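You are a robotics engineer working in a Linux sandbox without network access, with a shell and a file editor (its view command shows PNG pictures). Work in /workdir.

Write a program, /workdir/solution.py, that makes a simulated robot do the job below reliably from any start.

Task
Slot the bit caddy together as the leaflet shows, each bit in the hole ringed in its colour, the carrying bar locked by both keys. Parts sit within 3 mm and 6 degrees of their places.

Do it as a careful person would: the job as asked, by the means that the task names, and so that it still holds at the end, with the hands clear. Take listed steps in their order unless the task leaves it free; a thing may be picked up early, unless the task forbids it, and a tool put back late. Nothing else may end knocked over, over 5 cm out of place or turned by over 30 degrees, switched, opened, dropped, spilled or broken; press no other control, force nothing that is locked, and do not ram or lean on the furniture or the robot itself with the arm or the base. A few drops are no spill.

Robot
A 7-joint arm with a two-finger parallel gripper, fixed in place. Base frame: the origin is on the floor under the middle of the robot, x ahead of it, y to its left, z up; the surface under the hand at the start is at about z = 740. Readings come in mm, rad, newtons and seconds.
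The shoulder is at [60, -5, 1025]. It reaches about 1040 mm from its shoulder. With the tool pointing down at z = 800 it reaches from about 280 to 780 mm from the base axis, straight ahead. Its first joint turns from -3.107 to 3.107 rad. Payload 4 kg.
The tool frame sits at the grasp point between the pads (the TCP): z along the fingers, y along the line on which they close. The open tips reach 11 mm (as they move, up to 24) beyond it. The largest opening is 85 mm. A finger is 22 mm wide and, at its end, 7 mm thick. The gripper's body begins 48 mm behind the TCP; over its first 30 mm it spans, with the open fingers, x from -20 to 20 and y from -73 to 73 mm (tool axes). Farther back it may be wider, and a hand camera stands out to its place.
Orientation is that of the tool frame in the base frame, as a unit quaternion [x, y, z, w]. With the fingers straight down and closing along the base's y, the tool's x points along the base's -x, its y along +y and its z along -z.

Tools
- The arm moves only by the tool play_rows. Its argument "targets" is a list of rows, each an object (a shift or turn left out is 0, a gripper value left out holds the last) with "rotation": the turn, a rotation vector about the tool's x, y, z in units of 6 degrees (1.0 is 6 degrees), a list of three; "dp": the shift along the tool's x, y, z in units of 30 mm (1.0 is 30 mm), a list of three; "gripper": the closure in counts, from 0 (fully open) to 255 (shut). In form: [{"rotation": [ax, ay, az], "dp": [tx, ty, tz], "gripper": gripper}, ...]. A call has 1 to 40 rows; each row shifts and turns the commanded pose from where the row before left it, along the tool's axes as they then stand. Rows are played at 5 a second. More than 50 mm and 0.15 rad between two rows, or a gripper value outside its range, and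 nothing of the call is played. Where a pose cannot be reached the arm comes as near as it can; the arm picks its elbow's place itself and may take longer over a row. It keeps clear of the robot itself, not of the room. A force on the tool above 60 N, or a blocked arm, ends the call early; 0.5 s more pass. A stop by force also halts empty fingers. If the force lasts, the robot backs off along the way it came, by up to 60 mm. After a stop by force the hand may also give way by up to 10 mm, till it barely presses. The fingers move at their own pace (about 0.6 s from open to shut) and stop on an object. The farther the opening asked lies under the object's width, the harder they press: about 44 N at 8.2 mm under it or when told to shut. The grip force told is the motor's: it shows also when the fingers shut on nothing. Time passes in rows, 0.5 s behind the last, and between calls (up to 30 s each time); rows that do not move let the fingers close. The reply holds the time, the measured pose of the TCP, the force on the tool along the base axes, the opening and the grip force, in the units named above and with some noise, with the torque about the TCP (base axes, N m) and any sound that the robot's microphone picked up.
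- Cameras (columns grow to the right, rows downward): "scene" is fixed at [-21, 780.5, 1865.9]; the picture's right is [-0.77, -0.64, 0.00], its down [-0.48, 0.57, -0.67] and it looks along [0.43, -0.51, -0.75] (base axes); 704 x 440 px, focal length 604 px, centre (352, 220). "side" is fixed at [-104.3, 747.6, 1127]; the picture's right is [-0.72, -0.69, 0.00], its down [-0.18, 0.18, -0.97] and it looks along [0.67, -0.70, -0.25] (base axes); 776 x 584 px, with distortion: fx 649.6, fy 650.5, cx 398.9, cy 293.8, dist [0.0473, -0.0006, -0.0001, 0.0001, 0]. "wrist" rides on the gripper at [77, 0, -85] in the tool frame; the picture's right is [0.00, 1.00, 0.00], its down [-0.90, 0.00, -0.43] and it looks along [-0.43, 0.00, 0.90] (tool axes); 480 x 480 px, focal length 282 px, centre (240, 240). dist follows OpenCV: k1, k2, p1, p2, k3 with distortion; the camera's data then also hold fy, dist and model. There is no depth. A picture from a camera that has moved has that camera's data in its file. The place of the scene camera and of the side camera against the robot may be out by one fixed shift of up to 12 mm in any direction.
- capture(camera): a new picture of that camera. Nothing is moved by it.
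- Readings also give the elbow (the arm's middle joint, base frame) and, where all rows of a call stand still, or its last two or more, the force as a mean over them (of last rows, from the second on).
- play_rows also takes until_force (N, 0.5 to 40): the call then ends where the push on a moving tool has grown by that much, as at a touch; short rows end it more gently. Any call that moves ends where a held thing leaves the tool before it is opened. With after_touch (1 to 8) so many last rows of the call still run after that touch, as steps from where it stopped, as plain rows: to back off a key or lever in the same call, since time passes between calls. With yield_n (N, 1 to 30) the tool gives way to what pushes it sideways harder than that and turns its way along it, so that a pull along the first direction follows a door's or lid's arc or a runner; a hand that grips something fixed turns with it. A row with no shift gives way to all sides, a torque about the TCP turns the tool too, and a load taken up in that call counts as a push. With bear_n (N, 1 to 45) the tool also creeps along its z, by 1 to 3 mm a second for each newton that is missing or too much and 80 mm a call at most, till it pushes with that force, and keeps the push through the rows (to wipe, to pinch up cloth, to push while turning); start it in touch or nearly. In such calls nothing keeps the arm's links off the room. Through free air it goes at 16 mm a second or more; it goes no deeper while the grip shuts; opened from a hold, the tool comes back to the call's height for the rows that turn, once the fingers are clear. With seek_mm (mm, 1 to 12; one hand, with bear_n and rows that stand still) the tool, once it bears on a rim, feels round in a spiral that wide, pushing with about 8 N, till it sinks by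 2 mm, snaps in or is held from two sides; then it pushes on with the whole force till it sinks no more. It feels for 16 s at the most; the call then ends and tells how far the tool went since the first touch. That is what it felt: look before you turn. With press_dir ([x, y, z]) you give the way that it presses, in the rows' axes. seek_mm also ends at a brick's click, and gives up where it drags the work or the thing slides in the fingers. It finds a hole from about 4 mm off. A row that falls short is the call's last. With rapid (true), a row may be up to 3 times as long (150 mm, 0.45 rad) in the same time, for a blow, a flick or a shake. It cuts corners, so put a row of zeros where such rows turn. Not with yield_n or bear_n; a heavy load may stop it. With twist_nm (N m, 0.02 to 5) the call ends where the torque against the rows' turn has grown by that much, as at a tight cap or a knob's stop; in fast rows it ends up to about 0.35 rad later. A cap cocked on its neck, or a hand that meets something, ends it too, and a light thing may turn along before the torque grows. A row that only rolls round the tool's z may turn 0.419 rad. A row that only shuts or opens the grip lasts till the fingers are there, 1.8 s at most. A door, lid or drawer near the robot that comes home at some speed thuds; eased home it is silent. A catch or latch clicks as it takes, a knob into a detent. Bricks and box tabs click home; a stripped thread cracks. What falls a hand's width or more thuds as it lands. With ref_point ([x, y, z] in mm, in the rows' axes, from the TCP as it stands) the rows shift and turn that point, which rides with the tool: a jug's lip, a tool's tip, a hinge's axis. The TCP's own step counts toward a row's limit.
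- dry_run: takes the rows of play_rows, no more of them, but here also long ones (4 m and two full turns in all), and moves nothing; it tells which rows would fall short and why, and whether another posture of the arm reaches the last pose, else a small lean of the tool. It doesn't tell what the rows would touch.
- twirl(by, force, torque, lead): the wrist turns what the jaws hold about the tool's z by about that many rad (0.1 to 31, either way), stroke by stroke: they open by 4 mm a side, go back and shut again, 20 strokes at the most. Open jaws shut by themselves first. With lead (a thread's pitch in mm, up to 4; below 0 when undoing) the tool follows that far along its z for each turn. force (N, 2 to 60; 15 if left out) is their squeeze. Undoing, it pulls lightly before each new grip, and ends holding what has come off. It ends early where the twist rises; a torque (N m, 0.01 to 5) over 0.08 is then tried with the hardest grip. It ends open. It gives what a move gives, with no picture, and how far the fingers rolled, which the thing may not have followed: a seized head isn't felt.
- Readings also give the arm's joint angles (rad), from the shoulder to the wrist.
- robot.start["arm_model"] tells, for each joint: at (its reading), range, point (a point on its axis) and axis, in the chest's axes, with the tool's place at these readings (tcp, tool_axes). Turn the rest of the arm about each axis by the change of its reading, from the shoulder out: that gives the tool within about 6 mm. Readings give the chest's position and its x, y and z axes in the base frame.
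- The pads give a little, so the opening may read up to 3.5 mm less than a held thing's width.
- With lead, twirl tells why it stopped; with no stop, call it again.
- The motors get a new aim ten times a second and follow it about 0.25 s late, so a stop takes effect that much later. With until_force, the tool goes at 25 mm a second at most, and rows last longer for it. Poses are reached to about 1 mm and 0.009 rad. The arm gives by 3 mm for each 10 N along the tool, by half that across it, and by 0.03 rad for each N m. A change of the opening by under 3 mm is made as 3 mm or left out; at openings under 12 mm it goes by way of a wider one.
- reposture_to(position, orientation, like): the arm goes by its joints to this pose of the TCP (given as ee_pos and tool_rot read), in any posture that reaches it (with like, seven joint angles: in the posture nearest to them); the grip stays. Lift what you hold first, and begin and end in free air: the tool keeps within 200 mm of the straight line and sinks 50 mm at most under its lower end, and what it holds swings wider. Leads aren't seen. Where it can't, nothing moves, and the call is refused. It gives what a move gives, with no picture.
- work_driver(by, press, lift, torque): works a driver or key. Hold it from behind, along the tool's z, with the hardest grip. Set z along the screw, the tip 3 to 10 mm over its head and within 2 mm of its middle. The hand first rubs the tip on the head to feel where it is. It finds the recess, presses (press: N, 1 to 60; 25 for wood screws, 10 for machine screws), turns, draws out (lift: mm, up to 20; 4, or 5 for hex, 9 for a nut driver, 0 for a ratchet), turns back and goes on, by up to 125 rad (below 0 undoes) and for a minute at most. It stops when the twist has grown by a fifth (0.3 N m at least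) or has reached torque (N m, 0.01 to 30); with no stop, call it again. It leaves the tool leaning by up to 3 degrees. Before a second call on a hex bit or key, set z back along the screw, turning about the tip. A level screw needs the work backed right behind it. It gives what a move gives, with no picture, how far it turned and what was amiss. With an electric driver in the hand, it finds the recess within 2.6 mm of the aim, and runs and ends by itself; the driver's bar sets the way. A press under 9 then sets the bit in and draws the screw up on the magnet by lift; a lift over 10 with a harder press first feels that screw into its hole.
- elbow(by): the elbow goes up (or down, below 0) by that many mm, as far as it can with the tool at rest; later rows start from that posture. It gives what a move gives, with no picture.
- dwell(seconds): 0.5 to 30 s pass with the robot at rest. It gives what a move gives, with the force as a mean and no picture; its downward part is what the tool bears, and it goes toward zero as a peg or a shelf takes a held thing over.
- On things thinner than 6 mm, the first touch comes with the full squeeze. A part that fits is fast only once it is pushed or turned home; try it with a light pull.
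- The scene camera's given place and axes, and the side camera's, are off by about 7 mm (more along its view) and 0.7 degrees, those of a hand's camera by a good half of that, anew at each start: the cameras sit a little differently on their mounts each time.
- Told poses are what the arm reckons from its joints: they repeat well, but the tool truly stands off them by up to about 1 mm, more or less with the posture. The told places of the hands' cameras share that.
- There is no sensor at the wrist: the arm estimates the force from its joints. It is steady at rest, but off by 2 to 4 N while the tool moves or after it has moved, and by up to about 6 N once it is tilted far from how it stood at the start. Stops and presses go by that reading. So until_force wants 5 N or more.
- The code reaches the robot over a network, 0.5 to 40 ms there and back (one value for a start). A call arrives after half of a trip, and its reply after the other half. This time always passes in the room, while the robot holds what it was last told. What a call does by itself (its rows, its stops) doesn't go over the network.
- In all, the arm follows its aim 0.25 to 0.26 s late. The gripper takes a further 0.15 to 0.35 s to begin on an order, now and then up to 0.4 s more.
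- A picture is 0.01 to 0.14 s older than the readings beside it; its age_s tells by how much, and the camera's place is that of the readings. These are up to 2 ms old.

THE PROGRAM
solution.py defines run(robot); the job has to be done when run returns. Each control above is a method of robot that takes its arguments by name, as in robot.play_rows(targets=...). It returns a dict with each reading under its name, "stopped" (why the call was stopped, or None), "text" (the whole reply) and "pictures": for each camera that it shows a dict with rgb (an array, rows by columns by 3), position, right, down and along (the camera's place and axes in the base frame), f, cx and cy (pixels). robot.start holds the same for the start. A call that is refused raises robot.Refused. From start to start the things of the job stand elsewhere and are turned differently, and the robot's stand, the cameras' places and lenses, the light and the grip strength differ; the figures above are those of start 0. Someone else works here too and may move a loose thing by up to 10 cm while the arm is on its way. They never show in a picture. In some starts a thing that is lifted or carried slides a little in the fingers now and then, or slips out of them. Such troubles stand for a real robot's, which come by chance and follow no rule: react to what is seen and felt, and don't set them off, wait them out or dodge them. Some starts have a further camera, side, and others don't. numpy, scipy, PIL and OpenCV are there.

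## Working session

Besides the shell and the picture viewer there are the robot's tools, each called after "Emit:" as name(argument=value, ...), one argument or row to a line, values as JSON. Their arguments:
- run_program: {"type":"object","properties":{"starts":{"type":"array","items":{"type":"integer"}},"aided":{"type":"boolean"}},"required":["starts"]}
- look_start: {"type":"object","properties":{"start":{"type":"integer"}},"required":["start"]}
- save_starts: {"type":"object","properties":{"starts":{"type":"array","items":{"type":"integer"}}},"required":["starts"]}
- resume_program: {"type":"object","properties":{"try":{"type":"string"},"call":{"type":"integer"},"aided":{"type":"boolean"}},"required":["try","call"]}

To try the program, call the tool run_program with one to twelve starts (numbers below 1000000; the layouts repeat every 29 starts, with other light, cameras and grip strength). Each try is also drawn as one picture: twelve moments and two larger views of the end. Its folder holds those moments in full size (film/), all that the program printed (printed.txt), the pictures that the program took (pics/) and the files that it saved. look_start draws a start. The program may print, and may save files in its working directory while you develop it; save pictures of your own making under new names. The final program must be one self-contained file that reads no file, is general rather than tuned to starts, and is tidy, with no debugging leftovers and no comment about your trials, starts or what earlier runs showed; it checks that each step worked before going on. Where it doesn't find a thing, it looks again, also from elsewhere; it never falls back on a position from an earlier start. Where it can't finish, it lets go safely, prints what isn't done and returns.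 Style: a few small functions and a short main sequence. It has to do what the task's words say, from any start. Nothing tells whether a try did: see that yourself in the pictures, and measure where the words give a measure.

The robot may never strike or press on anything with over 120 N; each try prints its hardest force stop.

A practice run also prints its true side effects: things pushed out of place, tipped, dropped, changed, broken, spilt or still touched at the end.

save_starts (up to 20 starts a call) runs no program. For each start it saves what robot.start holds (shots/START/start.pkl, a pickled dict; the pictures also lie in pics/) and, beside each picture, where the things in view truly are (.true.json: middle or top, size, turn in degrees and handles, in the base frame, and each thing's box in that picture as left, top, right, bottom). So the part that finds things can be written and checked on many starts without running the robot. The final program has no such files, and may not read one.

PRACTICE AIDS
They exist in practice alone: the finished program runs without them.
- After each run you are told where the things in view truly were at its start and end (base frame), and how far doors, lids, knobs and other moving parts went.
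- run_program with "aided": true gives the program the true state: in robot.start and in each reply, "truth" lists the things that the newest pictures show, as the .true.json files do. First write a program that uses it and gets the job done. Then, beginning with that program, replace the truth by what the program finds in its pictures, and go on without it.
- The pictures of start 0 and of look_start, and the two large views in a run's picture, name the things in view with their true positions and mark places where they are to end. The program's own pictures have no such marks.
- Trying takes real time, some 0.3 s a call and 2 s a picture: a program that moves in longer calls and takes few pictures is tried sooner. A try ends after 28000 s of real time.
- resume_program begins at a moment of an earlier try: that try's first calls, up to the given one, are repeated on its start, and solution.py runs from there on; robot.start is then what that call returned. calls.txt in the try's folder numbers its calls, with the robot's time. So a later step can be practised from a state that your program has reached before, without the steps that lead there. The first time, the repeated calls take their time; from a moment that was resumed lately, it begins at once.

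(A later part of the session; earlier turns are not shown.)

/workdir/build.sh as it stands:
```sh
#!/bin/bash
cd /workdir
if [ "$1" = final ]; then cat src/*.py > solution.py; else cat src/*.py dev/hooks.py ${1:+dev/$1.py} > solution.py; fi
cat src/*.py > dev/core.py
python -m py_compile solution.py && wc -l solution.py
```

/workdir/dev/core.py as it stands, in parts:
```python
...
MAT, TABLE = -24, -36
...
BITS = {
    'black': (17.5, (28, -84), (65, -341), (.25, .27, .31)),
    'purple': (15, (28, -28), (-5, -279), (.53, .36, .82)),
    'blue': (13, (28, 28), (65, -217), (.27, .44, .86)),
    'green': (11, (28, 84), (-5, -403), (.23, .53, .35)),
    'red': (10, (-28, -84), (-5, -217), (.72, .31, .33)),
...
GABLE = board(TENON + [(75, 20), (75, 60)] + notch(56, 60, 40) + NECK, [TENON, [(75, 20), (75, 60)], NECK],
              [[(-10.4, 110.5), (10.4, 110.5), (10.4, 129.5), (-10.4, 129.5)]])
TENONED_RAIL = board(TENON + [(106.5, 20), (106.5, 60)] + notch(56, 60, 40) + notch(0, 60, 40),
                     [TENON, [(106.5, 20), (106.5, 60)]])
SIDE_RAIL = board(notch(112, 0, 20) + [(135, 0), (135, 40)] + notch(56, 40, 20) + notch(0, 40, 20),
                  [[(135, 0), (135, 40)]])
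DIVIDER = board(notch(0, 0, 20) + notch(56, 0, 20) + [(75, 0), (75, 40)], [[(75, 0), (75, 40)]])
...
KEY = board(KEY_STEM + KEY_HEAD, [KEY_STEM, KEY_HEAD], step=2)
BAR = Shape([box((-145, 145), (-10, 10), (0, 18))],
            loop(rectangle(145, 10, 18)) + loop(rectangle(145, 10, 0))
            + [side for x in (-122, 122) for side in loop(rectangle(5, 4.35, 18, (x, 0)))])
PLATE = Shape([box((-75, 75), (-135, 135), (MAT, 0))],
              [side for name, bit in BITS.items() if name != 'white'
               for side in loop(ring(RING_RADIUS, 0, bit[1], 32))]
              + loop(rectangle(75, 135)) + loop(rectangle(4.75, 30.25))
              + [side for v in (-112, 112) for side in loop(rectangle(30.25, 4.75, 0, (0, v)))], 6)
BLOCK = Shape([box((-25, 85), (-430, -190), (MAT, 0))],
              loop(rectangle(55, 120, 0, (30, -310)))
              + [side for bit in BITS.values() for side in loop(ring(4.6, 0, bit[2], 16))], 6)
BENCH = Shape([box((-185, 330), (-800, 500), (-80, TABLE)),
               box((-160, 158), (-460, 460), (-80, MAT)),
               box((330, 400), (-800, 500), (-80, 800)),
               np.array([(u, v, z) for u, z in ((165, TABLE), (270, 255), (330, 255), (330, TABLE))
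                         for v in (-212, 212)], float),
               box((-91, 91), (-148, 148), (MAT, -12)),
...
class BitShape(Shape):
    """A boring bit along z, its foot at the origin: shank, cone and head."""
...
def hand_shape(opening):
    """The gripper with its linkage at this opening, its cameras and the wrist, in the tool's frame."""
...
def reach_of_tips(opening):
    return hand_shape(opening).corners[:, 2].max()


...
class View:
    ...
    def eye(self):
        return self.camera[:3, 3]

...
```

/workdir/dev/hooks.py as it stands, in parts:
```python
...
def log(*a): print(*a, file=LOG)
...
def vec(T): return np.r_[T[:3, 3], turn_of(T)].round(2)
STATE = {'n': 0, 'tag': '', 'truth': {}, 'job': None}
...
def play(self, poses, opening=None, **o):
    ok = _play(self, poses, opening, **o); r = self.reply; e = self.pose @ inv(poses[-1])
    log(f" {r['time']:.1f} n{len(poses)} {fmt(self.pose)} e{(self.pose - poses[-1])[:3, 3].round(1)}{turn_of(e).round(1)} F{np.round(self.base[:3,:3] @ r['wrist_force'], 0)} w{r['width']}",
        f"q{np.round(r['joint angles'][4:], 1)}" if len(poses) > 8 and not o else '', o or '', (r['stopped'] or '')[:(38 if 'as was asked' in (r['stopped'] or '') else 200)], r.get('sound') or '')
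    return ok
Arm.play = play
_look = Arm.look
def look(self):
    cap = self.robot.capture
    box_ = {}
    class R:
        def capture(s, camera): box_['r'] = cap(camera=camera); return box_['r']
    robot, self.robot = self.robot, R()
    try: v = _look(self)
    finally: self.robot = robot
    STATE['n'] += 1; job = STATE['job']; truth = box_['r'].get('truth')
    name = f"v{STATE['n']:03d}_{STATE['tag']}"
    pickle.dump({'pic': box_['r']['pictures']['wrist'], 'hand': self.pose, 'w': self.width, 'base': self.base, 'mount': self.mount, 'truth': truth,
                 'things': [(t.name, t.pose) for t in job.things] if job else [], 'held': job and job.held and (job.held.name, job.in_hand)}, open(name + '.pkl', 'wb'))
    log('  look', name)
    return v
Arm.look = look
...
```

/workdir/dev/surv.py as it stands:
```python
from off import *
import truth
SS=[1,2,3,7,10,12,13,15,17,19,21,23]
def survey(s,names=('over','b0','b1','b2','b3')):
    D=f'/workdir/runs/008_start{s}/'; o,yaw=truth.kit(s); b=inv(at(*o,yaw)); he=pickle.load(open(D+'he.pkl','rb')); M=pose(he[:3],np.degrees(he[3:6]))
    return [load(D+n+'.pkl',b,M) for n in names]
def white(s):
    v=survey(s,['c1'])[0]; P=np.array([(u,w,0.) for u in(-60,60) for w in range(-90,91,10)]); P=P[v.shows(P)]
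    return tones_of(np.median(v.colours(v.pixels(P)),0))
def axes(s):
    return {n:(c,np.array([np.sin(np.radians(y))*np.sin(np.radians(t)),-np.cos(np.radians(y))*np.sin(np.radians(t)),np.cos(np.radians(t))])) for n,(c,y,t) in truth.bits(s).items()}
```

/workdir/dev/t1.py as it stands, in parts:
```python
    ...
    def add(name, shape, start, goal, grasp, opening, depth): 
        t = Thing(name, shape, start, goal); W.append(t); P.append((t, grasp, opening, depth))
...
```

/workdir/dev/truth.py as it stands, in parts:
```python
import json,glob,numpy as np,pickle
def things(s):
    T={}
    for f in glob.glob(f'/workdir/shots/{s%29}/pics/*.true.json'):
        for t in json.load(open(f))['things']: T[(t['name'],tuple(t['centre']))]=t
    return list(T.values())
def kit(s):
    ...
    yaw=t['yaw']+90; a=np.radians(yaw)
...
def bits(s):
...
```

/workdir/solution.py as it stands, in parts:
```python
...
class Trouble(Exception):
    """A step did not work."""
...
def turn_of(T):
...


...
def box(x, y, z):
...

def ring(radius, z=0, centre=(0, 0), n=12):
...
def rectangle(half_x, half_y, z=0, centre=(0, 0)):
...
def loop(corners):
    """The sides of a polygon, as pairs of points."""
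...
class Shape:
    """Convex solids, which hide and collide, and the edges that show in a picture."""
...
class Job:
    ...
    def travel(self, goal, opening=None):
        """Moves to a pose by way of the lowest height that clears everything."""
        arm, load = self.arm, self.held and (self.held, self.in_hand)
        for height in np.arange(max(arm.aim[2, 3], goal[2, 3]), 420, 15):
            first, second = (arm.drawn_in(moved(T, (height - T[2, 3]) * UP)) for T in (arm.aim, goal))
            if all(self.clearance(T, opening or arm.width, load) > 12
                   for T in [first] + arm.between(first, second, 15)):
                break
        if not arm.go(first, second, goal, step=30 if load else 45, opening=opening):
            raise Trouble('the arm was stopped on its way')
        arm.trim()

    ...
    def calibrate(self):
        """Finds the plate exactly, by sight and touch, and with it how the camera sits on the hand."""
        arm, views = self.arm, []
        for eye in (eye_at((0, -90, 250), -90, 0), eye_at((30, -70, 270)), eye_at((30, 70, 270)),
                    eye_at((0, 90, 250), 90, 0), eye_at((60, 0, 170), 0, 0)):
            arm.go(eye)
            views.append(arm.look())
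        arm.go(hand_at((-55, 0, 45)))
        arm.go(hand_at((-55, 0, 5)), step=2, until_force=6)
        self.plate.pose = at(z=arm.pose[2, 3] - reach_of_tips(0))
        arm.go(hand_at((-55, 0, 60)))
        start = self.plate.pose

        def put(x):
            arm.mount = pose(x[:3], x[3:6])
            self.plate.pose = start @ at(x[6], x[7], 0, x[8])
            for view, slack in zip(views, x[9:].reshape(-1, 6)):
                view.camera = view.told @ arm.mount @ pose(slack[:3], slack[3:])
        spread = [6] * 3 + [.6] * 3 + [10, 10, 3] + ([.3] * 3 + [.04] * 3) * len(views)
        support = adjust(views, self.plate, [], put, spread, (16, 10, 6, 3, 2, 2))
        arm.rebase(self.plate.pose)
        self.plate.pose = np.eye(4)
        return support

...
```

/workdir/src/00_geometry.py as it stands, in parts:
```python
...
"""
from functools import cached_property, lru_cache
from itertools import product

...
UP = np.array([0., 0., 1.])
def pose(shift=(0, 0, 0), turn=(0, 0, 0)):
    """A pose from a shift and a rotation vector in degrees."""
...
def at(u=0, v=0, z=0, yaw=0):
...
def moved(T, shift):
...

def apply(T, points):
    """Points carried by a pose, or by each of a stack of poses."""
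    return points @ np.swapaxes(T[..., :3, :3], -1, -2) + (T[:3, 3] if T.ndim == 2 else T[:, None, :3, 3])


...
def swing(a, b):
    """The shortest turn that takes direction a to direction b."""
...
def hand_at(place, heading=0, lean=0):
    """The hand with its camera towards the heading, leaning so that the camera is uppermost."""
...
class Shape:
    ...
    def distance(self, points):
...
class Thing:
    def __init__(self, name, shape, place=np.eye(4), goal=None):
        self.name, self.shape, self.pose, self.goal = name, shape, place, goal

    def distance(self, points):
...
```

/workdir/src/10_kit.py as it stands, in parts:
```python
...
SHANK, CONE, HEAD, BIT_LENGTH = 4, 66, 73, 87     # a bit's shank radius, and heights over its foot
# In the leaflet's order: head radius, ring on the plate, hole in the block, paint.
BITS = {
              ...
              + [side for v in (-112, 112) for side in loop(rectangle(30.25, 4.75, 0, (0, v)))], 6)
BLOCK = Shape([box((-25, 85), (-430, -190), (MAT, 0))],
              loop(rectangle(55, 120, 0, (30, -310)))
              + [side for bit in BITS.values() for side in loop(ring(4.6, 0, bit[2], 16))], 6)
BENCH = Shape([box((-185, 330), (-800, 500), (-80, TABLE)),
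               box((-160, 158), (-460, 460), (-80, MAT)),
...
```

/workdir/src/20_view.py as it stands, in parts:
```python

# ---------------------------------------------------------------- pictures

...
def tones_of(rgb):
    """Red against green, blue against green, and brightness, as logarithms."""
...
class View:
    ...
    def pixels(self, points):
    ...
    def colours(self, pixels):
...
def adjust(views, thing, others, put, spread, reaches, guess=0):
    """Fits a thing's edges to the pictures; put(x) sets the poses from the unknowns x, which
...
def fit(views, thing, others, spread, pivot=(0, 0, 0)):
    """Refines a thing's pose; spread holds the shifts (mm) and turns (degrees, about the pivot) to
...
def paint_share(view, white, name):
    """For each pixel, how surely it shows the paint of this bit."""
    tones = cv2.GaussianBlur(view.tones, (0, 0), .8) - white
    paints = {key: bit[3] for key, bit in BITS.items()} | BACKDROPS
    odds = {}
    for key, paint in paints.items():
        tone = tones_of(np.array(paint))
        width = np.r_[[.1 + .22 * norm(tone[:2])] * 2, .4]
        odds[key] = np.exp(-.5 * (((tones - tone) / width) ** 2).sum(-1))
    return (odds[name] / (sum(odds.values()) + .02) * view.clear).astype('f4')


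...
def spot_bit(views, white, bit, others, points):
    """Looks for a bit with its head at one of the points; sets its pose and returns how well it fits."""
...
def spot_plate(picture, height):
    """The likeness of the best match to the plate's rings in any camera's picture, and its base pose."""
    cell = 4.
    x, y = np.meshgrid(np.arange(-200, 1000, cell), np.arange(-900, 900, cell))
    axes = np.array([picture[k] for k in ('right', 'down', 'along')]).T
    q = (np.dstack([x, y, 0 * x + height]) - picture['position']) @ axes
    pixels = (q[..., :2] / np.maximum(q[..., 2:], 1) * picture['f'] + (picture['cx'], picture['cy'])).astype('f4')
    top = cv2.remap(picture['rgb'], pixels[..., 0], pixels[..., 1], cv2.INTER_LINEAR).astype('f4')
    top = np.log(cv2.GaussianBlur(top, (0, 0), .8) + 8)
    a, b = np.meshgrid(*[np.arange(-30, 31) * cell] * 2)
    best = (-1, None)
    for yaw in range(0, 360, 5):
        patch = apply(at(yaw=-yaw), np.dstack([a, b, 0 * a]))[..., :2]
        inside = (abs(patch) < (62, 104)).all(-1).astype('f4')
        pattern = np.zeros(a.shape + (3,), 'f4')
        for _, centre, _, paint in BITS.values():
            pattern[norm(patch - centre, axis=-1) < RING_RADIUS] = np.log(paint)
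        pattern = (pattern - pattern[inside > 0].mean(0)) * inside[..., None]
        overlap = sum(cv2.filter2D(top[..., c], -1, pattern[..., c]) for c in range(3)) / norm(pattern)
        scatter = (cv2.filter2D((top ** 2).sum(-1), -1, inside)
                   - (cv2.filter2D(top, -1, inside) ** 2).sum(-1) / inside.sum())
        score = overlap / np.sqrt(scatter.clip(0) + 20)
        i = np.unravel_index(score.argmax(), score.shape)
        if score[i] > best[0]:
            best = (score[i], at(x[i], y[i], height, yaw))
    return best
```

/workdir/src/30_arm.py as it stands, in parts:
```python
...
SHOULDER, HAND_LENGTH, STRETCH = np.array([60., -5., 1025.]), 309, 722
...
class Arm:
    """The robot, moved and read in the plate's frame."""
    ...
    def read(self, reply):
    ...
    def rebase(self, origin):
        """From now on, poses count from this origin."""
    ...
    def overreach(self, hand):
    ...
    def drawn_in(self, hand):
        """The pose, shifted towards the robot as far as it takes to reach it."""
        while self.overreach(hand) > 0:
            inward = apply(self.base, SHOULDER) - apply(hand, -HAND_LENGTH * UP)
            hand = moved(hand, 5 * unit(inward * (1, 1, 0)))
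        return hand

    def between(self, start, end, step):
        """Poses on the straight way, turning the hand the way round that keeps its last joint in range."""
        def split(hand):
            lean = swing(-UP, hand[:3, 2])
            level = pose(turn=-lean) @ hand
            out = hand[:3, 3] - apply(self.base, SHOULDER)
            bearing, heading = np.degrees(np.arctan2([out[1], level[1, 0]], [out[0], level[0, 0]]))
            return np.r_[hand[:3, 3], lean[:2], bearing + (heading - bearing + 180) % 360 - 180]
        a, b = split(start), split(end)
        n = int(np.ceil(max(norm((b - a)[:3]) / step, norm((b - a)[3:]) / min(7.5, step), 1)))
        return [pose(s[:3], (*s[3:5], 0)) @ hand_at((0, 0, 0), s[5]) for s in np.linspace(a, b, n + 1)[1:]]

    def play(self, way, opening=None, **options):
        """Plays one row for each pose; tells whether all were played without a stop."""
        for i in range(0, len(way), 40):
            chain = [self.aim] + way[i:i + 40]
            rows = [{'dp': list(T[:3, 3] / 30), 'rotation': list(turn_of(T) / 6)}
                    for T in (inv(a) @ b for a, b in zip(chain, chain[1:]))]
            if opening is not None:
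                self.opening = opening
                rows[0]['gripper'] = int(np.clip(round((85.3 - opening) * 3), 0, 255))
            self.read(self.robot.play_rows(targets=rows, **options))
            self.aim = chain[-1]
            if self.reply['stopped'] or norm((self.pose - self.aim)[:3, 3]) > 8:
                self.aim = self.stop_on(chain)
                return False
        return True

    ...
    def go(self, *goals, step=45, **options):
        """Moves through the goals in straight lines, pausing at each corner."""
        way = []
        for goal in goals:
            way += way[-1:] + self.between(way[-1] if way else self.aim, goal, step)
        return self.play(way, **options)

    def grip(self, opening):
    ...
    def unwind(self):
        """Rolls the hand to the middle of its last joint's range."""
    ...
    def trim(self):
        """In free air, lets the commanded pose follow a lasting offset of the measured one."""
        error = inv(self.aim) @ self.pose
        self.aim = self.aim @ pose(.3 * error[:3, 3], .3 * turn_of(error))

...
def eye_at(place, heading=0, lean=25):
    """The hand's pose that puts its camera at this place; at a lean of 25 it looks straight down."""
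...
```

```bash
cd /workdir && export OMP_NUM_THREADS=1 && cat > src/15_parts.py <<'E'


# ---------------------------------------------------------------- the parts, their grips and their seats

# The hand's pose in the part's frame, its opening before it shuts, the width held, and how awkward it is.
Grip = namedtuple('Grip', 'hand opening width cost')
# A part's pose, the way it goes in, how far before that pose it meets an opening, and how awkward it is.
Seat = namedtuple('Seat', 'pose way depth cost', defaults=(-UP, 20, 0))


class Part(Thing):
    def __init__(self, name, shape, grips, seats, spins=(0, 180)):
        super().__init__(name, shape, None)
        self.grips, self.seats, self.spins = grips, seats, spins
        self.home = False


def board_part(name, shape, height, goal):
    grips = [Grip(hand_at((x, 0, height), 0, lean), 21, 9, abs(x) / 20 + abs(lean - 5) / 12)
             for x in ((0,) if shape is GABLE else (0, -22, -28, -35, 22, 28)) for lean in range(-30, 41, 10)]
    return Part(name, shape, grips, [Seat(goal)])


def bit_part(name):
    radius, place = BITS[name][:2]
    grips = [Grip(hand_at((0, 0, 80), 0, lean) @ pose(-(reach_of_tips(round(2 * radius)) - 8) * UP),
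                  2 * radius + 12, 2 * radius, abs(lean) / 10) for lean in range(-30, 41, 10)]
    return Part(name, BitShape(radius), grips, [Seat(at(*place, -20))], range(0, 360, 15))


def side_grips(radius):
    """Grips across a bit's head or shank, for one that does not stand."""
    grips = []
    for height, width, cost in ((80, 2 * radius, 0), (50, 8, 1), (36, 8, 2)):
        for lean, beyond in product((45, 60, 75, 90, 105, 120), (10, 6, 3.5)):
            grips += [Grip(hand_at((0, 0, height), 0, side * lean) @ pose((beyond - reach_of_tips(round(width))) * UP),
                           width + 8, width, cost + abs(lean - 60) / 20 + (10 - beyond) / 3) for side in (1, -1)]
    return grips


def kit_parts():
    """The loose parts in the leaflet's order."""
    parts = [board_part('gable', GABLE, 124, at(0, v, -20)) for v in (-112, 112)]
    parts += [board_part('tenoned rail', TENONED_RAIL, 64, at(0, 0, -20, 90))]
    parts += [board_part('side rail', SIDE_RAIL, 43, at(u, 0, 0, 90)) for u in (-56, 56)]
    parts += [board_part('divider', DIVIDER, 44, at(0, v, 0)) for v in (-56, 0, 56)]
    parts += [bit_part(name) for name in BITS]
    parts += [Part('bar', BAR, [Grip(hand_at((-133, 0, 22), 180, lean), 34, 20, abs(lean) / 5) for lean in (0, -15)],
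                   [Seat(at(0, 0, 91, 90), np.array([0., side, 0]), 261.5, 2 - 2 * side) for side in (1, -1)])]
    parts += [Part('key', KEY, [Grip(hand_at((0, 7, 50), 90, lean), 40, 26, abs(lean) / 5) for lean in (0, -15, -30)],
                   [Seat(at(0, v, 80), -UP, 28.5)]) for v in (122, -122)]
    return parts
E
python - <<'E'
p='src/00_geometry.py'; s=open(p).read()
s=s.replace("from functools import","from collections import namedtuple\nfrom functools import")
s=s.replace("""    def __init__(self, name, shape, place=np.eye(4), goal=None):
        self.name, self.shape, self.pose, self.goal = name, shape, place, goal
""","""    def __init__(self, name, shape, place=np.eye(4)):
        self.name, self.shape, self.pose = name, shape, place
""")
s=s.replace("""def apply(T, points):""","""def backed(hand, distance):
    return hand @ pose(-distance * UP)


def apply(T, points):""")
open(p,'w').write(s)
p='src/30_arm.py'; s=open(p).read()
a=s.index("    def between(self"); b=s.index("    def play(self")
s=s[:a]+'''    def split(self, hand):
        """A pose as place, lean, heading and the heading's bearing from the shoulder; the last joint
        keeps in range while the heading stays within half a turn of that bearing."""
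        lean = swing(-UP, hand[:3, 2])
        level = pose(turn=-lean) @ hand
        out = hand[:3, 3] - apply(self.base, SHOULDER)
        bearing, heading = np.degrees(np.arctan2([out[1], level[1, 0]], [out[0], level[0, 0]]))
        return np.r_[hand[:3, 3], lean[:2], bearing + (heading - bearing + 180) % 360 - 180, bearing]

    def strain(self, hand):
        """How awkward a pose is for the arm."""
        reach, (*_, heading, bearing) = self.overreach(hand), self.split(hand)
        if not -450 < reach < 0:
            return np.inf
        return (max(reach + 40, 0) / 25) ** 2 + (max(-350 - reach, 0) / 50) ** 2 + (abs(heading - bearing) / 125) ** 6

    def between(self, start, end, step):
        """Poses on the straight way."""
        a, b = self.split(start)[:6], self.split(end)[:6]
        n = int(np.ceil(max(norm((b - a)[:3]) / step, norm((b - a)[3:]) / min(7.5, step), 1)))
        return [pose(s[:3], (*s[3:5], 0)) @ hand_at((0, 0, 0), s[5]) for s in np.linspace(a, b, n + 1)[1:]]

'''+s[b:]
open(p,'w').write(s)
E
cat > src/35_plan.py <<'E'


# ---------------------------------------------------------------- planning

HOVER = 45      # how far the open hand stands back from a grip
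Plan = namedtuple('Plan', 'grip spin seat')


def clearance(things, hands, opening, load=None):
    """The least gap between the things and the hand at these poses, with the points of a load in it."""
    points = hand_shape(round(opening)).skin
    points = apply(np.array(hands), points if load is None else np.vstack([points, load])).reshape(-1, 3)
    gap, low, high = 99, points.min(0) - 15, points.max(0) + 15
    for thing in things:
        corners = apply(thing.pose, thing.shape.corners)
        least, most = corners.min(0), corners.max(0)
        if (least < high).all() and (most > low).all():
            near = ((points > least - 15) & (points < most + 15)).all(1)
            gap = min(gap, thing.distance(points[near]).min(initial=99))
    return gap


def crowding(arm, things, grip, hand, seat):
    """How awkward it is to come to a pose with the open hand and to leave it with the part, or the reverse."""
    hover, drawn = backed(hand, HOVER), moved(hand, -(seat.depth + 5) * seat.way)
    gap = clearance(things, [hand], grip.width)
    if gap > .8:
        gap = min(gap, clearance(things, [hand, backed(hand, 20), hover, moved(hover, 50 * UP)], grip.opening),
                  clearance(things, [drawn, moved(drawn, 40 * UP)], grip.width))
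    return max(arm.strain(T) for T in (hand, hover, drawn)) + (6 / gap ** 1.5 if gap > .8 else np.inf)


def plans(arm, things, part, grips, seats):
    """The ways to take a part to one of the seats, the easiest first."""
    things = [thing for thing in things if thing is not part]
    order, queue = count(), []

    def offer(cost, *stage):
        if cost < 40:
            heappush(queue, (cost, next(order), stage))

    @lru_cache(None)
    def best_seat(i):
        best = (np.inf, None)
        for seat, spin in product(seats, part.spins):
            seat = seat._replace(pose=seat.pose @ at(yaw=spin))
            hand = seat.pose @ grips[i].hand
            if seat.cost + arm.strain(hand) < best[0] and seat.way @ (hand - seat.pose)[:3, 3] < 50:
                best = min(best, (seat.cost + crowding(arm, things, grips[i], hand, seat), seat), key=lambda b: b[0])
        return best

    for (i, grip), spin in product(enumerate(grips), part.spins):
        hand = part.pose @ at(yaw=spin) @ grip.hand
        if hand[2, 2] < -.6:
            cost = grip.cost + 12 * hand[2, 1] ** 2
            offer(cost + arm.strain(hand), i, spin, cost, hand)
    while queue:
        total, _, (i, spin, cost, hand) = heappop(queue)
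        if hand is not None:
            offer(cost + crowding(arm, things, grips[i], hand, Seat(part.pose)), i, spin, cost, None)
        elif cost is not None:
            offer(total + best_seat(i)[0], i, spin, None, None)
        else:
            yield total, Plan(grips[i], spin, best_seat(i)[1])
E
sed -i 's/^from itertools import product/from heapq import heappop, heappush\nfrom itertools import count, product/' src/00_geometry.py
./build.sh t1
cat > dev/sim.py <<'E'
from off import *
import truth
NOM=[at(-55,370,MAT),at(-55,425,MAT),at(133,0,MAT,90),at(70,310,MAT,90),at(130,310,MAT,90),at(-55,209,MAT),at(-55,262,MAT),at(-55,315,MAT)]+[at(*b[2],MAT) for b in BITS.values()]+[at(-133,0,-14,90),at(-105,-250,MAT),at(-105,-320,MAT)]
def arm_of(s):
    o,yaw=truth.kit(s); a=Arm.__new__(Arm); a.base=inv(at(*o,yaw)); return a
def nominal():
    P=kit_parts()
    for p,T in zip(P,NOM): p.pose=T
    return [Thing('bench',BENCH),Thing('plate',PLATE),Thing('block',BLOCK)]+P,P
def desc(arm,h):
    s=arm.split(h); return f"h{s[5]:.0f}/l{norm(s[3:5]):.0f}/r{arm.overreach(h):.0f}"
E
cat > /tmp/c.py <<'E'
import sys; sys.path.insert(0,'/workdir/dev')
from sim import *
seen=set()
for s in range(29):
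    arm=arm_of(s); key=tuple(arm.base[:2,3].round())
    if key in seen: continue
    seen.add(key); W,P=nominal(); line=''; t0=time.time()
    for p in P:
        r=next(plans(arm,W,p,p.grips,p.seats),None)
        if r is None: line+=f' {p.name[:3]}:NONE'; p.pose=p.seats[0].pose; continue
        c,pl=r; g=pl.grip.hand; lean=np.degrees(np.arctan2(np.hypot(g[0,2],g[1,2]),-g[2,2]))*np.sign(g[2,0])
        if s==0: print(p.name,round(c,1),g[:3,3].round(),round(lean),desc(arm,p.pose@at(yaw=pl.spin)@g),desc(arm,pl.seat.pose@g))
        line+=f" {p.name[:3]}:{c:.0f}"+(f"/{lean:.0f}" if abs(lean)>1 else '')+(f"x{g[0,3]:.0f}" if abs(g[0,3])>15 and p.name!='bar' else '')+('R' if pl.seat.way[1]<0 else ''); p.pose=pl.seat.pose
    print(s,line,f'{time.time()-t0:.0f}s',flush=True)
E
python /tmp/c.py
```

```text
934 solution.py
gable 0.8 [  0.   0. 124.] 0 h0/l0/r-103 h0/l0/r-200
gable 0.4 [  0.   0. 124.] 0 h0/l0/r-65 h0/l0/r-183
tenoned rail 0.8 [ 0.  0. 64.] 10 h90/l10/r-92 h90/l10/r-222
side rail 0.7 [ 0.  0. 43.] 0 h90/l0/r-57 h90/l0/r-274
side rail 0.9 [ 0.  0. 43.] 10 h90/l10/r-31 h90/l10/r-167
divider 3.9 [-35.   0.  44.] 20 h0/l20/r-332 h0/l20/r-362
divider 1.9 [22.  0. 44.] 0 h0/l0/r-168 h0/l0/r-198
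divider 3.8 [-35.   0.  44.] 20 h0/l20/r-257 h0/l20/r-350
black 0.4 [ 0.  0. 95.] 0 h-30/l0/r-77 h75/l0/r-185
purple 0.2 [ 0.  0. 96.] 0 h0/l0/r-165 h60/l0/r-186
blue 0.2 [ 0.  0. 96.] 0 h-15/l0/r-125 h45/l0/r-182
green 0.5 [ 0.  0. 96.] 0 h-15/l0/r-102 h-75/l0/r-172
red 0.5 [ 0.  0. 96.] 0 h-15/l0/r-189 h-75/l0/r-238
orange 0.2 [ 0.  0. 96.] 0 h-30/l0/r-46 h0/l0/r-240
yellow 0.2 [ 0.  0. 96.] 0 h0/l0/r-136 h15/l0/r-235
white 0.8 [ 0.  0. 96.] 0 h-30/l0/r-103 h90/l0/r-225
key 3.5 [ 0.  7. 50.] 0 h-90/l0/r-272 h90/l0/r-170
key 3.5 [ 0.  7. 50.] 0 h-90/l0/r-234 h-90/l0/r-189
0  gab:1 gab:0 ten:1/10 sid:1 sid:1/10 div:4/20x-35 div:2x22 div:4/20x-35 bla:0 pur:0 blu:0 gre:0 red:0 ora:0 yel:0 whi:1 bar:NONE key:4 key:4 5s
1  gab:1 gab:0 ten:1/10 sid:1 sid:1 div:4/20x-35 div:2x22 div:4/20x-35 bla:1/10 pur:0 blu:0 gre:1 red:0 ora:1/10 yel:0 whi:1 bar:NONE key:4 key:3 5s
4  gab:1 gab:0/10 ten:1/10 sid:1/10 sid:2/20 div:4/20x-35 div:2x22 div:4/20x-35 bla:0 pur:0 blu:0 gre:0 red:1 ora:0 yel:0 whi:1 bar:NONE key:4 key:4 5s
7  gab:1 gab:0 ten:1/10 sid:1/10 sid:1/10 div:6/10x-35 div:2x22 div:5/20x-35 bla:1/10 pur:0 blu:0 gre:1 red:0 ora:1/10 yel:0 whi:1 bar:NONE key:4 key:3 5s
8  gab:1 gab:0 ten:1/10 sid:1 sid:1/10 div:4/20x-35 div:2x22 div:4/20x-35 bla:0 pur:0 blu:0 gre:0 red:0 ora:1/10 yel:0 whi:1 bar:NONE key:4 key:4 5s
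9  gab:1 gab:0 ten:1/10 sid:1/10 sid:2/20 div:4/20x-35 div:2x22 div:4/20x-35 bla:1/10 pur:0 blu:0 gre:1 red:0 ora:1/10 yel:0 whi:1 bar:NONE key:4 key:4 5s
13  gab:1 gab:0 ten:1/10 sid:1 sid:2/10 div:4/20x-35 div:2x22 div:4/20x-35 bla:1/10 pur:0 blu:0 gre:1/10 red:0 ora:2/20 yel:0 whi:1/10 bar:NONE key:4 key:3 5s
17  gab:1 gab:0 ten:1/10 sid:1 sid:1/10 div:4/20x-35 div:2x22 div:4/20x-35 bla:1/10 pur:0 blu:0 gre:1/10 red:0 ora:2/10 yel:0 whi:1 bar:NONE key:4 key:3 5s
20  gab:1 gab:0 ten:1/10 sid:1 sid:1 div:6/10x-35 div:2x22 div:5/20x-35 bla:0 pur:0 blu:0 gre:0 red:0 ora:1/10 yel:0 whi:1 bar:NONE key:4 key:3 5s
21  gab:1 gab:0/10 ten:1/10 sid:1/10 sid:3/30 div:4/20x-35 div:2x22 div:4/20x-35 bla:1 pur:0 blu:0 gre:0 red:0 ora:1/10 yel:0 whi:1 bar:NONE key:4 key:4 5s
24  gab:1/10 gab:1/20 ten:1/10 sid:1/10 sid:3/30 div:4/20x-35 div:2x22 div:4/20x-35 bla:0 pur:0 blu:0 gre:0 red:1 ora:0 yel:0 whi:1 bar:NONE key:4 key:4 5s
25  gab:1 gab:0 ten:1/10 sid:1/10 sid:1/10 div:4/20x-35 div:2x22 div:4/20x-35 bla:2/20 pur:0 blu:1/10 gre:2/10 red:0 ora:3/20 yel:1/10 whi:1/10 bar:NONE key:4 key:3 5s
```

```bash
cd /workdir && export OMP_NUM_THREADS=1 && cat > /tmp/c.py <<'E'
import sys; sys.path.insert(0,'/workdir/dev')
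from sim import *
arm=arm_of(0); W,P=nominal()
for p in P:
    if p.name in('bar','divider','key'):
        for g in ([p.grips[0]] if p.name!='divider' else [Grip(hand_at((x,0,44),0,l),21,9,0) for x,l in((-35,20),(-35,30),(-28,30),(-28,0),(-35,0))]):
          for T in (p.pose,p.seats[0].pose):
            h=T@g.hand
            for op in (g.width,g.opening):
                G=sorted((round(clearance([t],[h],op),1),t.name) for t in W if t is not p)[:2]
                if G[0][0]<6: print(p.name,h[:3,3].round(),round(h[2,0],2),op,G)
    p.pose=p.seats[0].pose
E
python /tmp/c.py | sed 's/np.float64//g' | cut -c1-120 | awk 'NR<=10 || /bar|key/'
```

```text
divider [-35. -56.  44.] 0.34 9 [((4.8), 'side rail'), ((7.1), 'gable')]
divider [-35. -56.  44.] 0.34 21 [((4.2), 'gable'), ((4.7), 'side rail')]
divider [-35. -56.  44.] 0.5 9 [((5.0), 'side rail'), ((8.7), 'tenoned rail')]
divider [-35. -56.  44.] 0.5 21 [((4.9), 'side rail'), ((7.7), 'gable')]
divider [-28. -56.  44.] 0.5 9 [((1.7), 'tenoned rail'), ((7.1), 'side rail')]
divider [-28. -56.  44.] 0.5 21 [((1.8), 'tenoned rail'), ((4.2), 'gable')]
divider [-28. -56.  44.] 0.0 9 [((-4.0), 'gable'), ((12.5), 'side rail')]
divider [-28. -56.  44.] 0.0 21 [((-4.0), 'gable'), ((12.5), 'side rail')]
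divider [-35. -56.  44.] 0.0 9 [((-4.0), 'gable'), ((5.5), 'side rail')]
divider [-35. -56.  44.] 0.0 21 [((-4.0), 'gable'), ((5.5), 'side rail')]
bar [-133. -133.    8.] 0.0 34 [((5.8), 'gable'), ((8.6), 'bench')]
bar [  -0. -133.  113.] 0.0 20 [((0.4), 'gable'), ((96.7), 'bench')]
bar [  -0. -133.  113.] 0.0 34 [((5.5), 'gable'), ((97.6), 'bench')]
key [  0. 129. 130.] 0.0 26 [((1.5), 'gable'), ((3.0), 'bar')]
key [  0. 129. 130.] 0.0 40 [((1.5), 'gable'), ((10.0), 'bar')]
key [   0. -115.  130.] 0.0 26 [((-1.5), 'gable'), ((3.0), 'bar')]
key [   0. -115.  130.] 0.0 40 [((-1.5), 'gable'), ((10.0), 'bar')]
```

```bash
cd /workdir && export OMP_NUM_THREADS=1 && python - <<'E'
import re
p='src/15_parts.py'; s=open(p).read()
s=s.replace("(-133, 0, 22)","(-135, 0, 22)").replace("(0, 7, 50)","(0, 8, 50)")
s=s.replace("""# A part's pose, the way it goes in, how far before that pose it meets an opening, and how awkward it is.
Seat = namedtuple('Seat', 'pose way depth cost', defaults=(-UP, 20, 0))""","""# A part's pose, the way it goes in, how far before that pose it meets an opening, how awkward it is,
# and the turn with which it comes down.
Seat = namedtuple('Seat', 'pose way depth cost twist', defaults=(-UP, 20, 0, 0))""")
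s=s.replace("def board_part(name, shape, height, goal):","def board_part(name, shape, height, goal, twist=0):").replace("[Seat(goal)]","[Seat(goal, twist=twist)]")
s=s.replace("at(0, 0, -20, 90))]","at(0, 0, -20, 90), 25)]")
open(p,'w').write(s)
p='src/10_kit.py'; s=open(p).read()
s=re.sub(r"(\(-?28, -?\d+\)), \(-?\d+, -\d+\), ",r"\1, ",s)
s=s.replace("ring on the plate, hole in the block, paint","ring on the plate, paint")
a=s.index("BLOCK = Shape"); b=s.index("BENCH = Shape")
s=s[:a]+'''BLOCK_HOLES = box((-35, 35), (-93, -31, 31, 93), (0,))
BLOCK = Shape([box((-55, 55), (-120, 120), (0, 24))],
              loop(rectangle(55, 120, 24)) + [side for hole in BLOCK_HOLES for side in loop(ring(4.6, 24, hole, 16))], 6)
'''+s[b:]
open(p,'w').write(s)
p='src/20_view.py'; s=open(p).read()
s=s.replace("key: bit[3] for key","key: bit[2] for key").replace("for _, centre, _, paint in","for _, centre, paint in")
open(p,'w').write(s)
p='dev/sim.py'; s=open(p).read()
s=s.replace("[at(*b[2],MAT) for b in BITS.values()]","[at(*h,MAT) for h in ((65,-341),(-5,-279),(65,-217),(-5,-403),(-5,-217),(65,-403),(-5,-341),(65,-279))]").replace("Thing('block',BLOCK)","Thing('block',BLOCK,at(30,-310,MAT))")
open(p,'w').write(s)
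E
grep -n "'black'" src/10_kit.py
cat > src/40_job.py <<'E'


# ---------------------------------------------------------------- the job

LOOKOUTS = ((-50, -470), (120, -420), (-50, -250), (130, -210), (20, -20), (-40, 180), (110, 250), (0, 420))


class Job:
    def __init__(self, robot):
        self.arm, self.parts = Arm(robot), kit_parts()
        self.bench, self.plate, self.block = Thing('bench', BENCH), Thing('plate', PLATE), Thing('block', BLOCK, None)
        self.held, self.in_hand, self.white = None, None, None

    def things(self, but=None):
        return [thing for thing in (self.bench, self.plate, self.block, *self.parts)
                if thing.pose is not None and thing is not but]

    def look(self):
        view = self.arm.look()
        if self.held:
            self.held.pose = self.arm.pose @ self.in_hand
        return view

    def travel(self, goal, opening=None):
        """Moves to a pose by way of the lowest height that clears everything."""
        arm, load = self.arm, self.held and apply(self.in_hand, self.held.shape.skin)
        for height in np.arange(max(arm.aim[2, 3], goal[2, 3]), 400, 15):
            first, second = (moved(T, (height - T[2, 3]) * UP) for T in (arm.aim, goal))
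            if all(clearance(self.things(self.held), [arm.drawn_in(T)], opening or arm.width, load) > 14
                   for T in [first] + arm.between(first, second, 15)):
                break
        if not arm.go(first, second, goal, step=30 if self.held else 45, opening=opening):
            raise Trouble('the arm was stopped on its way')
        arm.trim()

    def find_plate(self):
        arm = self.arm
        arm.unwind()
        score, place = spot_plate(arm.robot.start['pictures']['scene'], 776)
        arm.rebase(place)
        arm.go(eye_at((20, 0, 320)), opening=0)
        score, place = spot_plate(arm.robot.capture(camera='wrist')['pictures']['wrist'], 776)
        arm.rebase(arm.base @ place)

    def calibrate(self):
        """Finds the plate exactly, by sight and touch, and with it how the camera sits on the hand."""
        arm, views = self.arm, []
        for eye in (eye_at((0, -90, 250), -90, 0), eye_at((30, -70, 270)), eye_at((30, 70, 270)),
                    eye_at((0, 90, 250), 90, 0), eye_at((60, 0, 170), 0, 0)):
            arm.go(eye)
            views.append(arm.look())
        arm.go(hand_at((-55, 0, 45)))
        arm.go(hand_at((-55, 0, 5)), step=2, until_force=6)
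        start = at(z=arm.pose[2, 3] - reach_of_tips(0))
        arm.go(hand_at((-55, 0, 60)))

        def put(x):
            arm.mount = pose(x[:3], x[3:6])
            self.plate.pose = start @ at(x[6], x[7], 0, x[8])
            for view, slack in zip(views, x[9:].reshape(-1, 6)):
                view.camera = view.told @ arm.mount @ pose(slack[:3], slack[3:])
        spread = [6] * 3 + [.6] * 3 + [10, 10, 3] + ([.3] * 3 + [.04] * 3) * len(views)
        support = adjust(views, self.plate, [], put, spread, (16, 10, 6, 3, 2, 2))
        bare = views[1].pixels(apply(self.plate.pose, box((-60, 0, 60), range(-90, 91, 10), (0,))))
        self.white = tones_of(np.median(views[1].colours(bare), axis=0))
        arm.rebase(self.plate.pose)
        self.plate.pose = np.eye(4)
        return support

    def survey(self):
        views = []
        for place in LOOKOUTS:
            self.travel(eye_at((*place, 290)), 0)
            views.append(self.look())
        return views

    def measure(self, part, plan):
        """Looks at a part from beside its grip and from straight behind it."""
        views = []
        for back, side, spread in ((HOVER + 25, 25, 2.5), (HOVER, 0, 1)):
            self.travel(backed(part.pose @ plan.grip.hand, back) @ at(v=side), plan.grip.opening)
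            views.append(self.look())
            tilt = 1 if part.name in BITS else .1
            support = fit(views, part, self.things(), spread * np.array([1, 1, .5, tilt, tilt, 1.1 - tilt]),
                          part.shape.corners.mean(0))
            log('  measured', part.name, round(support, 2), vec(part.pose))
            if support < .5:
                raise Trouble(f'the {part.name} is not where it was')

    def pick(self, part, plan):
        arm = self.arm
        part.pose = part.pose @ at(yaw=plan.spin)
        self.measure(part, plan)
        hand = part.pose @ plan.grip.hand
        if not arm.go(backed(hand, 30), hand, step=8, until_force=10):
            raise Trouble(f'the fingers met something at the {part.name}')
        arm.grip(0)
        if abs(arm.width - plan.grip.width + 1) > 3:
            raise Trouble(f'the fingers missed the {part.name}')
        miss = inv(arm.pose) @ hand
        self.held, self.in_hand = part, pose(miss[:3, 3] * (1, 0, 1), turn_of(miss) * (0, 1, 0)) @ inv(plan.grip.hand)
        arm.go(moved(arm.aim, 32 * UP), step=8)

    def check_grip(self, views):
        """Measures how the held part sits in the fingers."""
        part, hand, before = self.held, self.arm.pose, self.in_hand

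        def put(x):
            part.pose = hand @ pose((x[0], 0, x[1]), (0, x[2], 0)) @ before
        support = adjust(views, part, self.things(), put, (.5, .5, .5), (4, 2, 1.5, 1.5))
        log('  in hand', round(support, 2), vec(inv(hand) @ part.pose @ inv(before)))
        if part.name in BITS:
            self.in_hand = inv(hand) @ part.pose
        part.pose = hand @ self.in_hand

    def insert(self, seat, host):
        arm, part = self.arm, self.held
        hover = moved(host.pose @ seat.pose @ inv(self.in_hand), -(seat.depth + 12) * seat.way)
        self.travel(at(yaw=seat.twist) @ hover)
        if seat.twist:
            arm.go(hover, step=4)
        if arm.width < 4:
            raise Trouble(f'the {part.name} slipped out')
        view, before = self.look(), host.pose
        support = fit([view], host, self.things(), (.7, .7, 0, 0, 0, .2))
        log('  host', round(support, 2), vec(inv(before) @ host.pose))
        self.check_grip([view])
        goal = host.pose @ seat.pose
        host.pose = before
        if part.name == 'bar':
            self.press_in(moved(goal, -245 * seat.way), seat.way, 16.5)
            arm.go(moved(arm.aim, 195 * seat.way), step=5, until_force=10)
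            left = self.press_in(goal, seat.way, 37.5, 0)
        else:
            left = self.press_in(goal, seat.way, seat.depth)
        log('  left', round(left, 1))
        return goal

    def press_in(self, goal, way, depth, beyond=4, spread=.6):
        """Pushes the held part to its goal, feeling for the opening if it meets the rim."""
        arm, seat = self.arm, goal @ inv(self.in_hand)
        offsets = np.array(list(product(np.arange(-3, 3.1, .2), repeat=2))) @ np.linalg.svd([way])[2][1:]
        belief = 1 / (1 + (norm(offsets, axis=1) / spread) ** 2) ** 2
        for _ in range(14):
            aim = offsets[belief.argmax()]
            arm.go(moved(seat, aim - way * (depth + 4)), step=10)
            arm.trim()
            arm.go(moved(seat, aim - way * (depth - 5)), step=1.5, until_force=7)
            miss = (arm.pose - seat)[:3, 3]
            if -miss @ way < depth - 3:
                arm.go(moved(seat, aim + beyond * way), step=3, until_force=12)
                return -(arm.pose - seat)[:3, 3] @ way
            for tried, doubt in ((miss - way * (miss @ way), .9), (aim, .3)):
                belief *= 1 - doubt * np.exp(-(norm(offsets - tried, axis=1) / .6) ** 4)
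        raise Trouble(f'the {self.held.name} does not go in')

    def let_go(self, opening):
        arm, part = self.arm, self.held
        part.pose, self.held = arm.pose @ self.in_hand, None
        arm.grip(opening)
        arm.go(backed(arm.aim, HOVER), step=15)
E
python - <<'E'
p='/workdir/src/30_arm.py'; s=open(p).read()
s=s.replace("""        return self.play(way, **options)
""","""        return self.play([self.drawn_in(T) for T in way], **options)
""")
s=s.replace("hand = moved(hand, 5 * unit","hand = moved(hand, 2 * unit")
s=s.replace("""        while self.overreach(hand) > 0:""","""        while self.overreach(hand) > 5:""")
open(p,'w').write(s)
p='/workdir/dev/hooks.py'; s=open(p).read()
s=s.replace("[(t.name, t.pose) for t in job.things]","[(t.name, t.pose) for t in job.things()]")
s=s.replace("""    return ok
Arm.play""","""    note_truth(self, r.get('truth'))
    return ok
def note_truth(arm, truth):
    job = STATE['job']; STATE['last'] = truth or STATE.get('last')
    if not job or job.white is None: return
    for t in truth or []:
        c = np.array(t['centre'], float); seen = STATE['truth'].setdefault(t['name'], [])
        if not any(norm(c - o) < 2.5 for o in seen):
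            p = apply(arm.base, c); held = job.held and norm(p - arm.pose[:3, 3]) < 90 and job.held.name.split()[-1] in t['name']
            if held: log('   T held', t['name'], apply(inv(arm.pose), p).round(1), t['tilt'])
            else:
                if STATE['tag'] not in ('cal', 'survey'): log('   T NEW', t['name'], p.round(), t['yaw'], t['tilt'])
                seen.append(c)
Arm.play""")
s=s.replace("    log('  look', name)\n","    log('  look', name); note_truth(self, truth)\n")
open(p,'w').write(s)
E
cat > dev/t2.py <<'E'

NOM=[at(-55,370,MAT),at(-55,425,MAT),at(133,0,MAT,90),at(70,310,MAT,90),at(130,310,MAT,90),at(-55,209,MAT),at(-55,262,MAT),at(-55,315,MAT)]+[None]*8+[at(-133,0,-14,90),at(-105,-250,MAT),at(-105,-320,MAT)]
def find_bits(job, views, bits):
    heads = apply(job.block.pose, BLOCK_HOLES + 80 * UP)
    volume = np.mgrid[-180:280:4, -600:-40:4, -28:62:4].reshape(3, -1).T.astype(float)
    for points in (heads, volume):
        for b in bits:
            if b.pose is None:
                b.pose = np.eye(4); s = spot_bit(views, job.white, b, job.things(), points)
                log('spot', b.name, round(s, 2), apply(b.pose, 43.5 * UP).round(), b.pose[:3, 2].round(2))
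                if s < (.6 if points is heads else .4): b.pose = None
def attempt(job, part, grips, seats, host):
    arm = job.arm; STATE['tag'] = part.name.split()[0]
    r = next(plans(arm, job.things(), part, grips, [s._replace(pose=host.pose @ s.pose) for s in seats]), None)
    if r is None: raise Trouble('no plan')
    plan = r[1]; log('===== ', part.name, round(r[0], 1), 'grip', vec(plan.grip.hand)[:3], plan.grip.hand[:3, 2].round(2), 'src', arm.split(part.pose @ at(yaw=plan.spin) @ plan.grip.hand).round(), 'dst', arm.split(plan.seat.pose @ plan.grip.hand).round())
    try:
        job.pick(part, plan)
        job.check_grip([job.look()])
        goal = job.insert(plan.seat._replace(pose=inv(host.pose) @ plan.seat.pose), host)
    except Trouble:
        job.look(); arm.robot.capture(camera='scene')
        if job.held and arm.width > 4: raise SystemExit
        job.held = None; arm.grip(plan.grip.opening); arm.go(backed(arm.aim, 50), step=15); job.look()
        raise
    job.let_go(plan.grip.opening); part.pose = goal
    s = fit([job.look()], part, job.things(), (1, 1, 1, .3, .3, .3)); log('  done', round(s, 2), vec(inv(goal) @ part.pose))
    if part.name != 'bar': part.pose = goal
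def run(robot):
    job = Job(robot); arm = job.arm; STATE['tag'] = 'cal'
    job.find_plate(); log('support', job.calibrate(), vec(inv(arm.base)), vec(arm.mount))
    STATE['tag'] = 'survey'; views = job.survey()
    job.block.pose = at(30, -310, MAT); log('block', fit(views, job.block, job.things(), (2, 2, .3, 0, 0, 1)), vec(job.block.pose))
    for p, T in zip(job.parts, NOM): p.pose = T
    bits = job.parts[8:16]; find_bits(job, views, bits)
    try:
        for b in bits:
            if b.pose is not None and b.pose[2, 2] < .9:
                free = [h for h in BLOCK_HOLES if all(o.pose is None or o.pose[2, 2] < .9 or norm((o.pose[:3, 3] - apply(job.block.pose, h))[:2]) > 10 for o in bits)]
                try: attempt(job, b, side_grips(b.shape.radius), [Seat(pose(h), -UP, 24) for h in free], job.block)
                except Trouble as e: log('TROUBLE', b.name, e); print('TROUBLE', b.name, e)
        for p in job.parts:
            if p.pose is None or p.pose[2, 2] < .9: continue
            try: attempt(job, p, p.grips, p.seats, job.plate)
            except Trouble as e:
                log('TROUBLE', p.name, e); print('TROUBLE', p.name, e)
    except SystemExit: log('STUCK'); print('stuck with', job.held.name)
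    except Exception: log(traceback.format_exc()); print('crash')
E
./build.sh t2; python -c "
import solution"; rm -f log.txt
```

```text
9:    'black': (17.5, (28, -84), (.25, .27, .31)),
1011 solution.py
```

```bash
cd /workdir && export OMP_NUM_THREADS=1 && cat > dev/test_loose.py <<'E'
import sys; sys.path.insert(0,'/workdir/dev')
from sim import *
from surv import survey,white,axes
volume = np.mgrid[-180:280:4, -600:-40:4, -28:62:4].reshape(3, -1).T.astype(float)
for s in map(int,sys.argv[1:]):
    V=survey(s); w=white(s); A=axes(s); W,P=nominal(); arm=arm_of(s); block=W[2]; bits=P[8:16]
    fit(V,block,W[:3],(2,2,.3,0,0,1)); heads=apply(block.pose,BLOCK_HOLES+80*UP)
    for b in bits: b.pose=None
    line=f'{s}:'; t0=time.time()
    for points in (heads,volume):
        for b in bits:
            if b.pose is None:
                b.pose=np.eye(4); sup=spot_bit(V,w,b,[t for t in W if t.pose is not None],points); e=norm(apply(b.pose,43.5*UP)-A[b.name][0])
                if sup<(.6 if points is heads else .4): b.pose=None
                if points is volume or b.pose is not None and (e>2.5 or sup<.7): line+=f" {b.name[:3]} {sup:.2f}/{e:.1f}"
    pickle.dump({b.name:b.pose for b in bits},open(f'/tmp/bits{s}.pk','wb'))
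    line+=f' {time.time()-t0:.0f}s |'
    for b in bits:
        if b.pose is not None and b.pose[2,2]<.9:
            free=[h for h in BLOCK_HOLES if all(o.pose is None or o.pose[2,2]<.9 or norm((o.pose[:3,3]-apply(block.pose,h))[:2])>10 for o in bits)]
            r=next(plans(arm,[t for t in W if t.pose is not None],b,side_grips(b.shape.radius),[Seat(block.pose@pose(h*(1,1,0)),-UP,24) for h in free]),None)
            if r is None: line+=f' {b.name[:3]} NONE'; continue
            c,pl=r; g=pl.grip.hand; line+=f" {b.name[:3]} c{c:.0f} w{pl.grip.width:.0f} a{np.degrees(np.arccos(-g[2,2]))*np.sign(g[2,0]):.0f} {desc(arm,b.pose@at(yaw=pl.spin)@g)}"; b.pose=pl.seat.pose
    print(line,f'{time.time()-t0:.0f}s',flush=True)
E
sed -i 's/\[Seat(pose(h), -UP, 24) for h in free\]/[Seat(pose(h * (1, 1, 0)), -UP, 24) for h in free]/; s/BLOCK_HOLES + 80 \* UP/BLOCK_HOLES + 80 * UP/' dev/t2.py
python dev/test_loose.py 1 2 3 7 10 12 > /tmp/o1 2>&1 & python dev/test_loose.py 13 15 17 19 21 23 > /tmp/o2 2>&1; wait; cat /tmp/o1 /tmp/o2
```

```text
1: red 0.61/3.2 bla 0.57/4.3 pur 0.55/2.2 blu 0.55/2.0 gre 0.71/3.0 ora 0.67/5.3 yel 0.61/221.2 whi 0.52/10.0 41s | bla c5 w8 a75 h48/l10/r-67 pur c4 w30 a-45 h-75/l37/r-337 blu c5 w8 a75 h-89/l5/r-43 gre c8 w22 a75 h79/l16/r-179 yel c4 w15 a-45 h5/l22/r-19 45s
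2: bla 0.92/1.2 pur 0.79/1.5 gre 0.83/1.2 yel 0.71/232.4 30s | pur c5 w8 a75 h-93/l6/r-165 gre NONE yel NONE 32s
3: bla 0.58/4.3 pur 0.64/1.3 blu 0.65/1.3 gre 0.74/2.1 red 0.66/0.6 yel 0.68/226.5 36s | bla NONE pur c5 w8 a75 h-92/l6/r-182 blu c6 w8 a-60 h-45/l18/r-127 gre NONE yel c6 w15 a-45 h16/l47/r-24 40s
7: yel 0.61/1.4 bla 0.72/4.0 pur 0.74/0.7 gre 0.78/2.0 red 0.80/1.8 31s | bla NONE pur c5 w8 a75 h-87/l9/r-107 gre NONE 33s
10: whi 0.70/2.6 bla 0.60/1.8 blu 0.79/3.1 gre 0.66/3.5 ora 0.54/13.1 yel 0.66/221.9 36s | gre c5 w22 a-75 h9/l11/r-154 yel c3 w15 a-45 h-8/l19/r-23 37s
12: pur 0.65/2.0 bla 0.56/2.2 blu 0.69/0.6 gre 0.62/7.1 ora 0.56/1.8 yel 0.70/232.3 whi 0.51/1.8 38s | bla NONE blu c4 w26 a-75 h-82/l9/r-81 gre NONE yel NONE 44s
13: yel 0.66/1.6 bla 0.55/1.8 blu 0.78/1.6 gre 0.70/1.2 whi 0.70/1.4 31s | bla NONE blu NONE gre NONE 36s
15: pur 0.83/0.6 blu 0.74/1.2 gre 0.84/1.5 yel 0.70/233.1 whi 0.61/0.8 33s | pur NONE blu c3 w26 a90 h-48/l9/r-46 gre c5 w22 a90 h-50/l10/r-110 yel NONE 36s
17: whi 0.68/2.4 bla 0.44/3.7 pur 0.73/2.1 blu 0.73/2.2 gre 0.78/2.3 yel 0.63/236.2 32s | bla NONE pur NONE blu c6 w26 a90 h-72/l8/r-3 gre NONE yel NONE 36s
19: bla 0.60/2.2 pur 0.60/1.9 blu 0.60/3.1 gre 0.68/0.8 ora 0.66/1.1 yel 0.63/0.5 33s | bla c3 w35 a90 h-53/l12/r-45 pur NONE blu c3 w26 a75 h-75/l6/r-40 gre NONE 36s
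21: whi 0.65/1.4 pur 0.66/2.3 blu 0.79/1.9 gre 0.77/1.4 yel 0.63/253.9 31s | pur c7 w30 a75 h30/l24/r-65 blu NONE gre NONE yel NONE 35s
23: red 0.84/3.1 ora 0.76/2.7 yel 0.63/2.7 whi 0.64/2.8 bla 0.62/2.6 pur 0.79/2.6 blu 0.75/2.4 gre 0.80/2.3 34s | pur c2 w30 a75 h31/l13/r-134 blu NONE gre c4 w22 a75 h32/l10/r-94 36s
```

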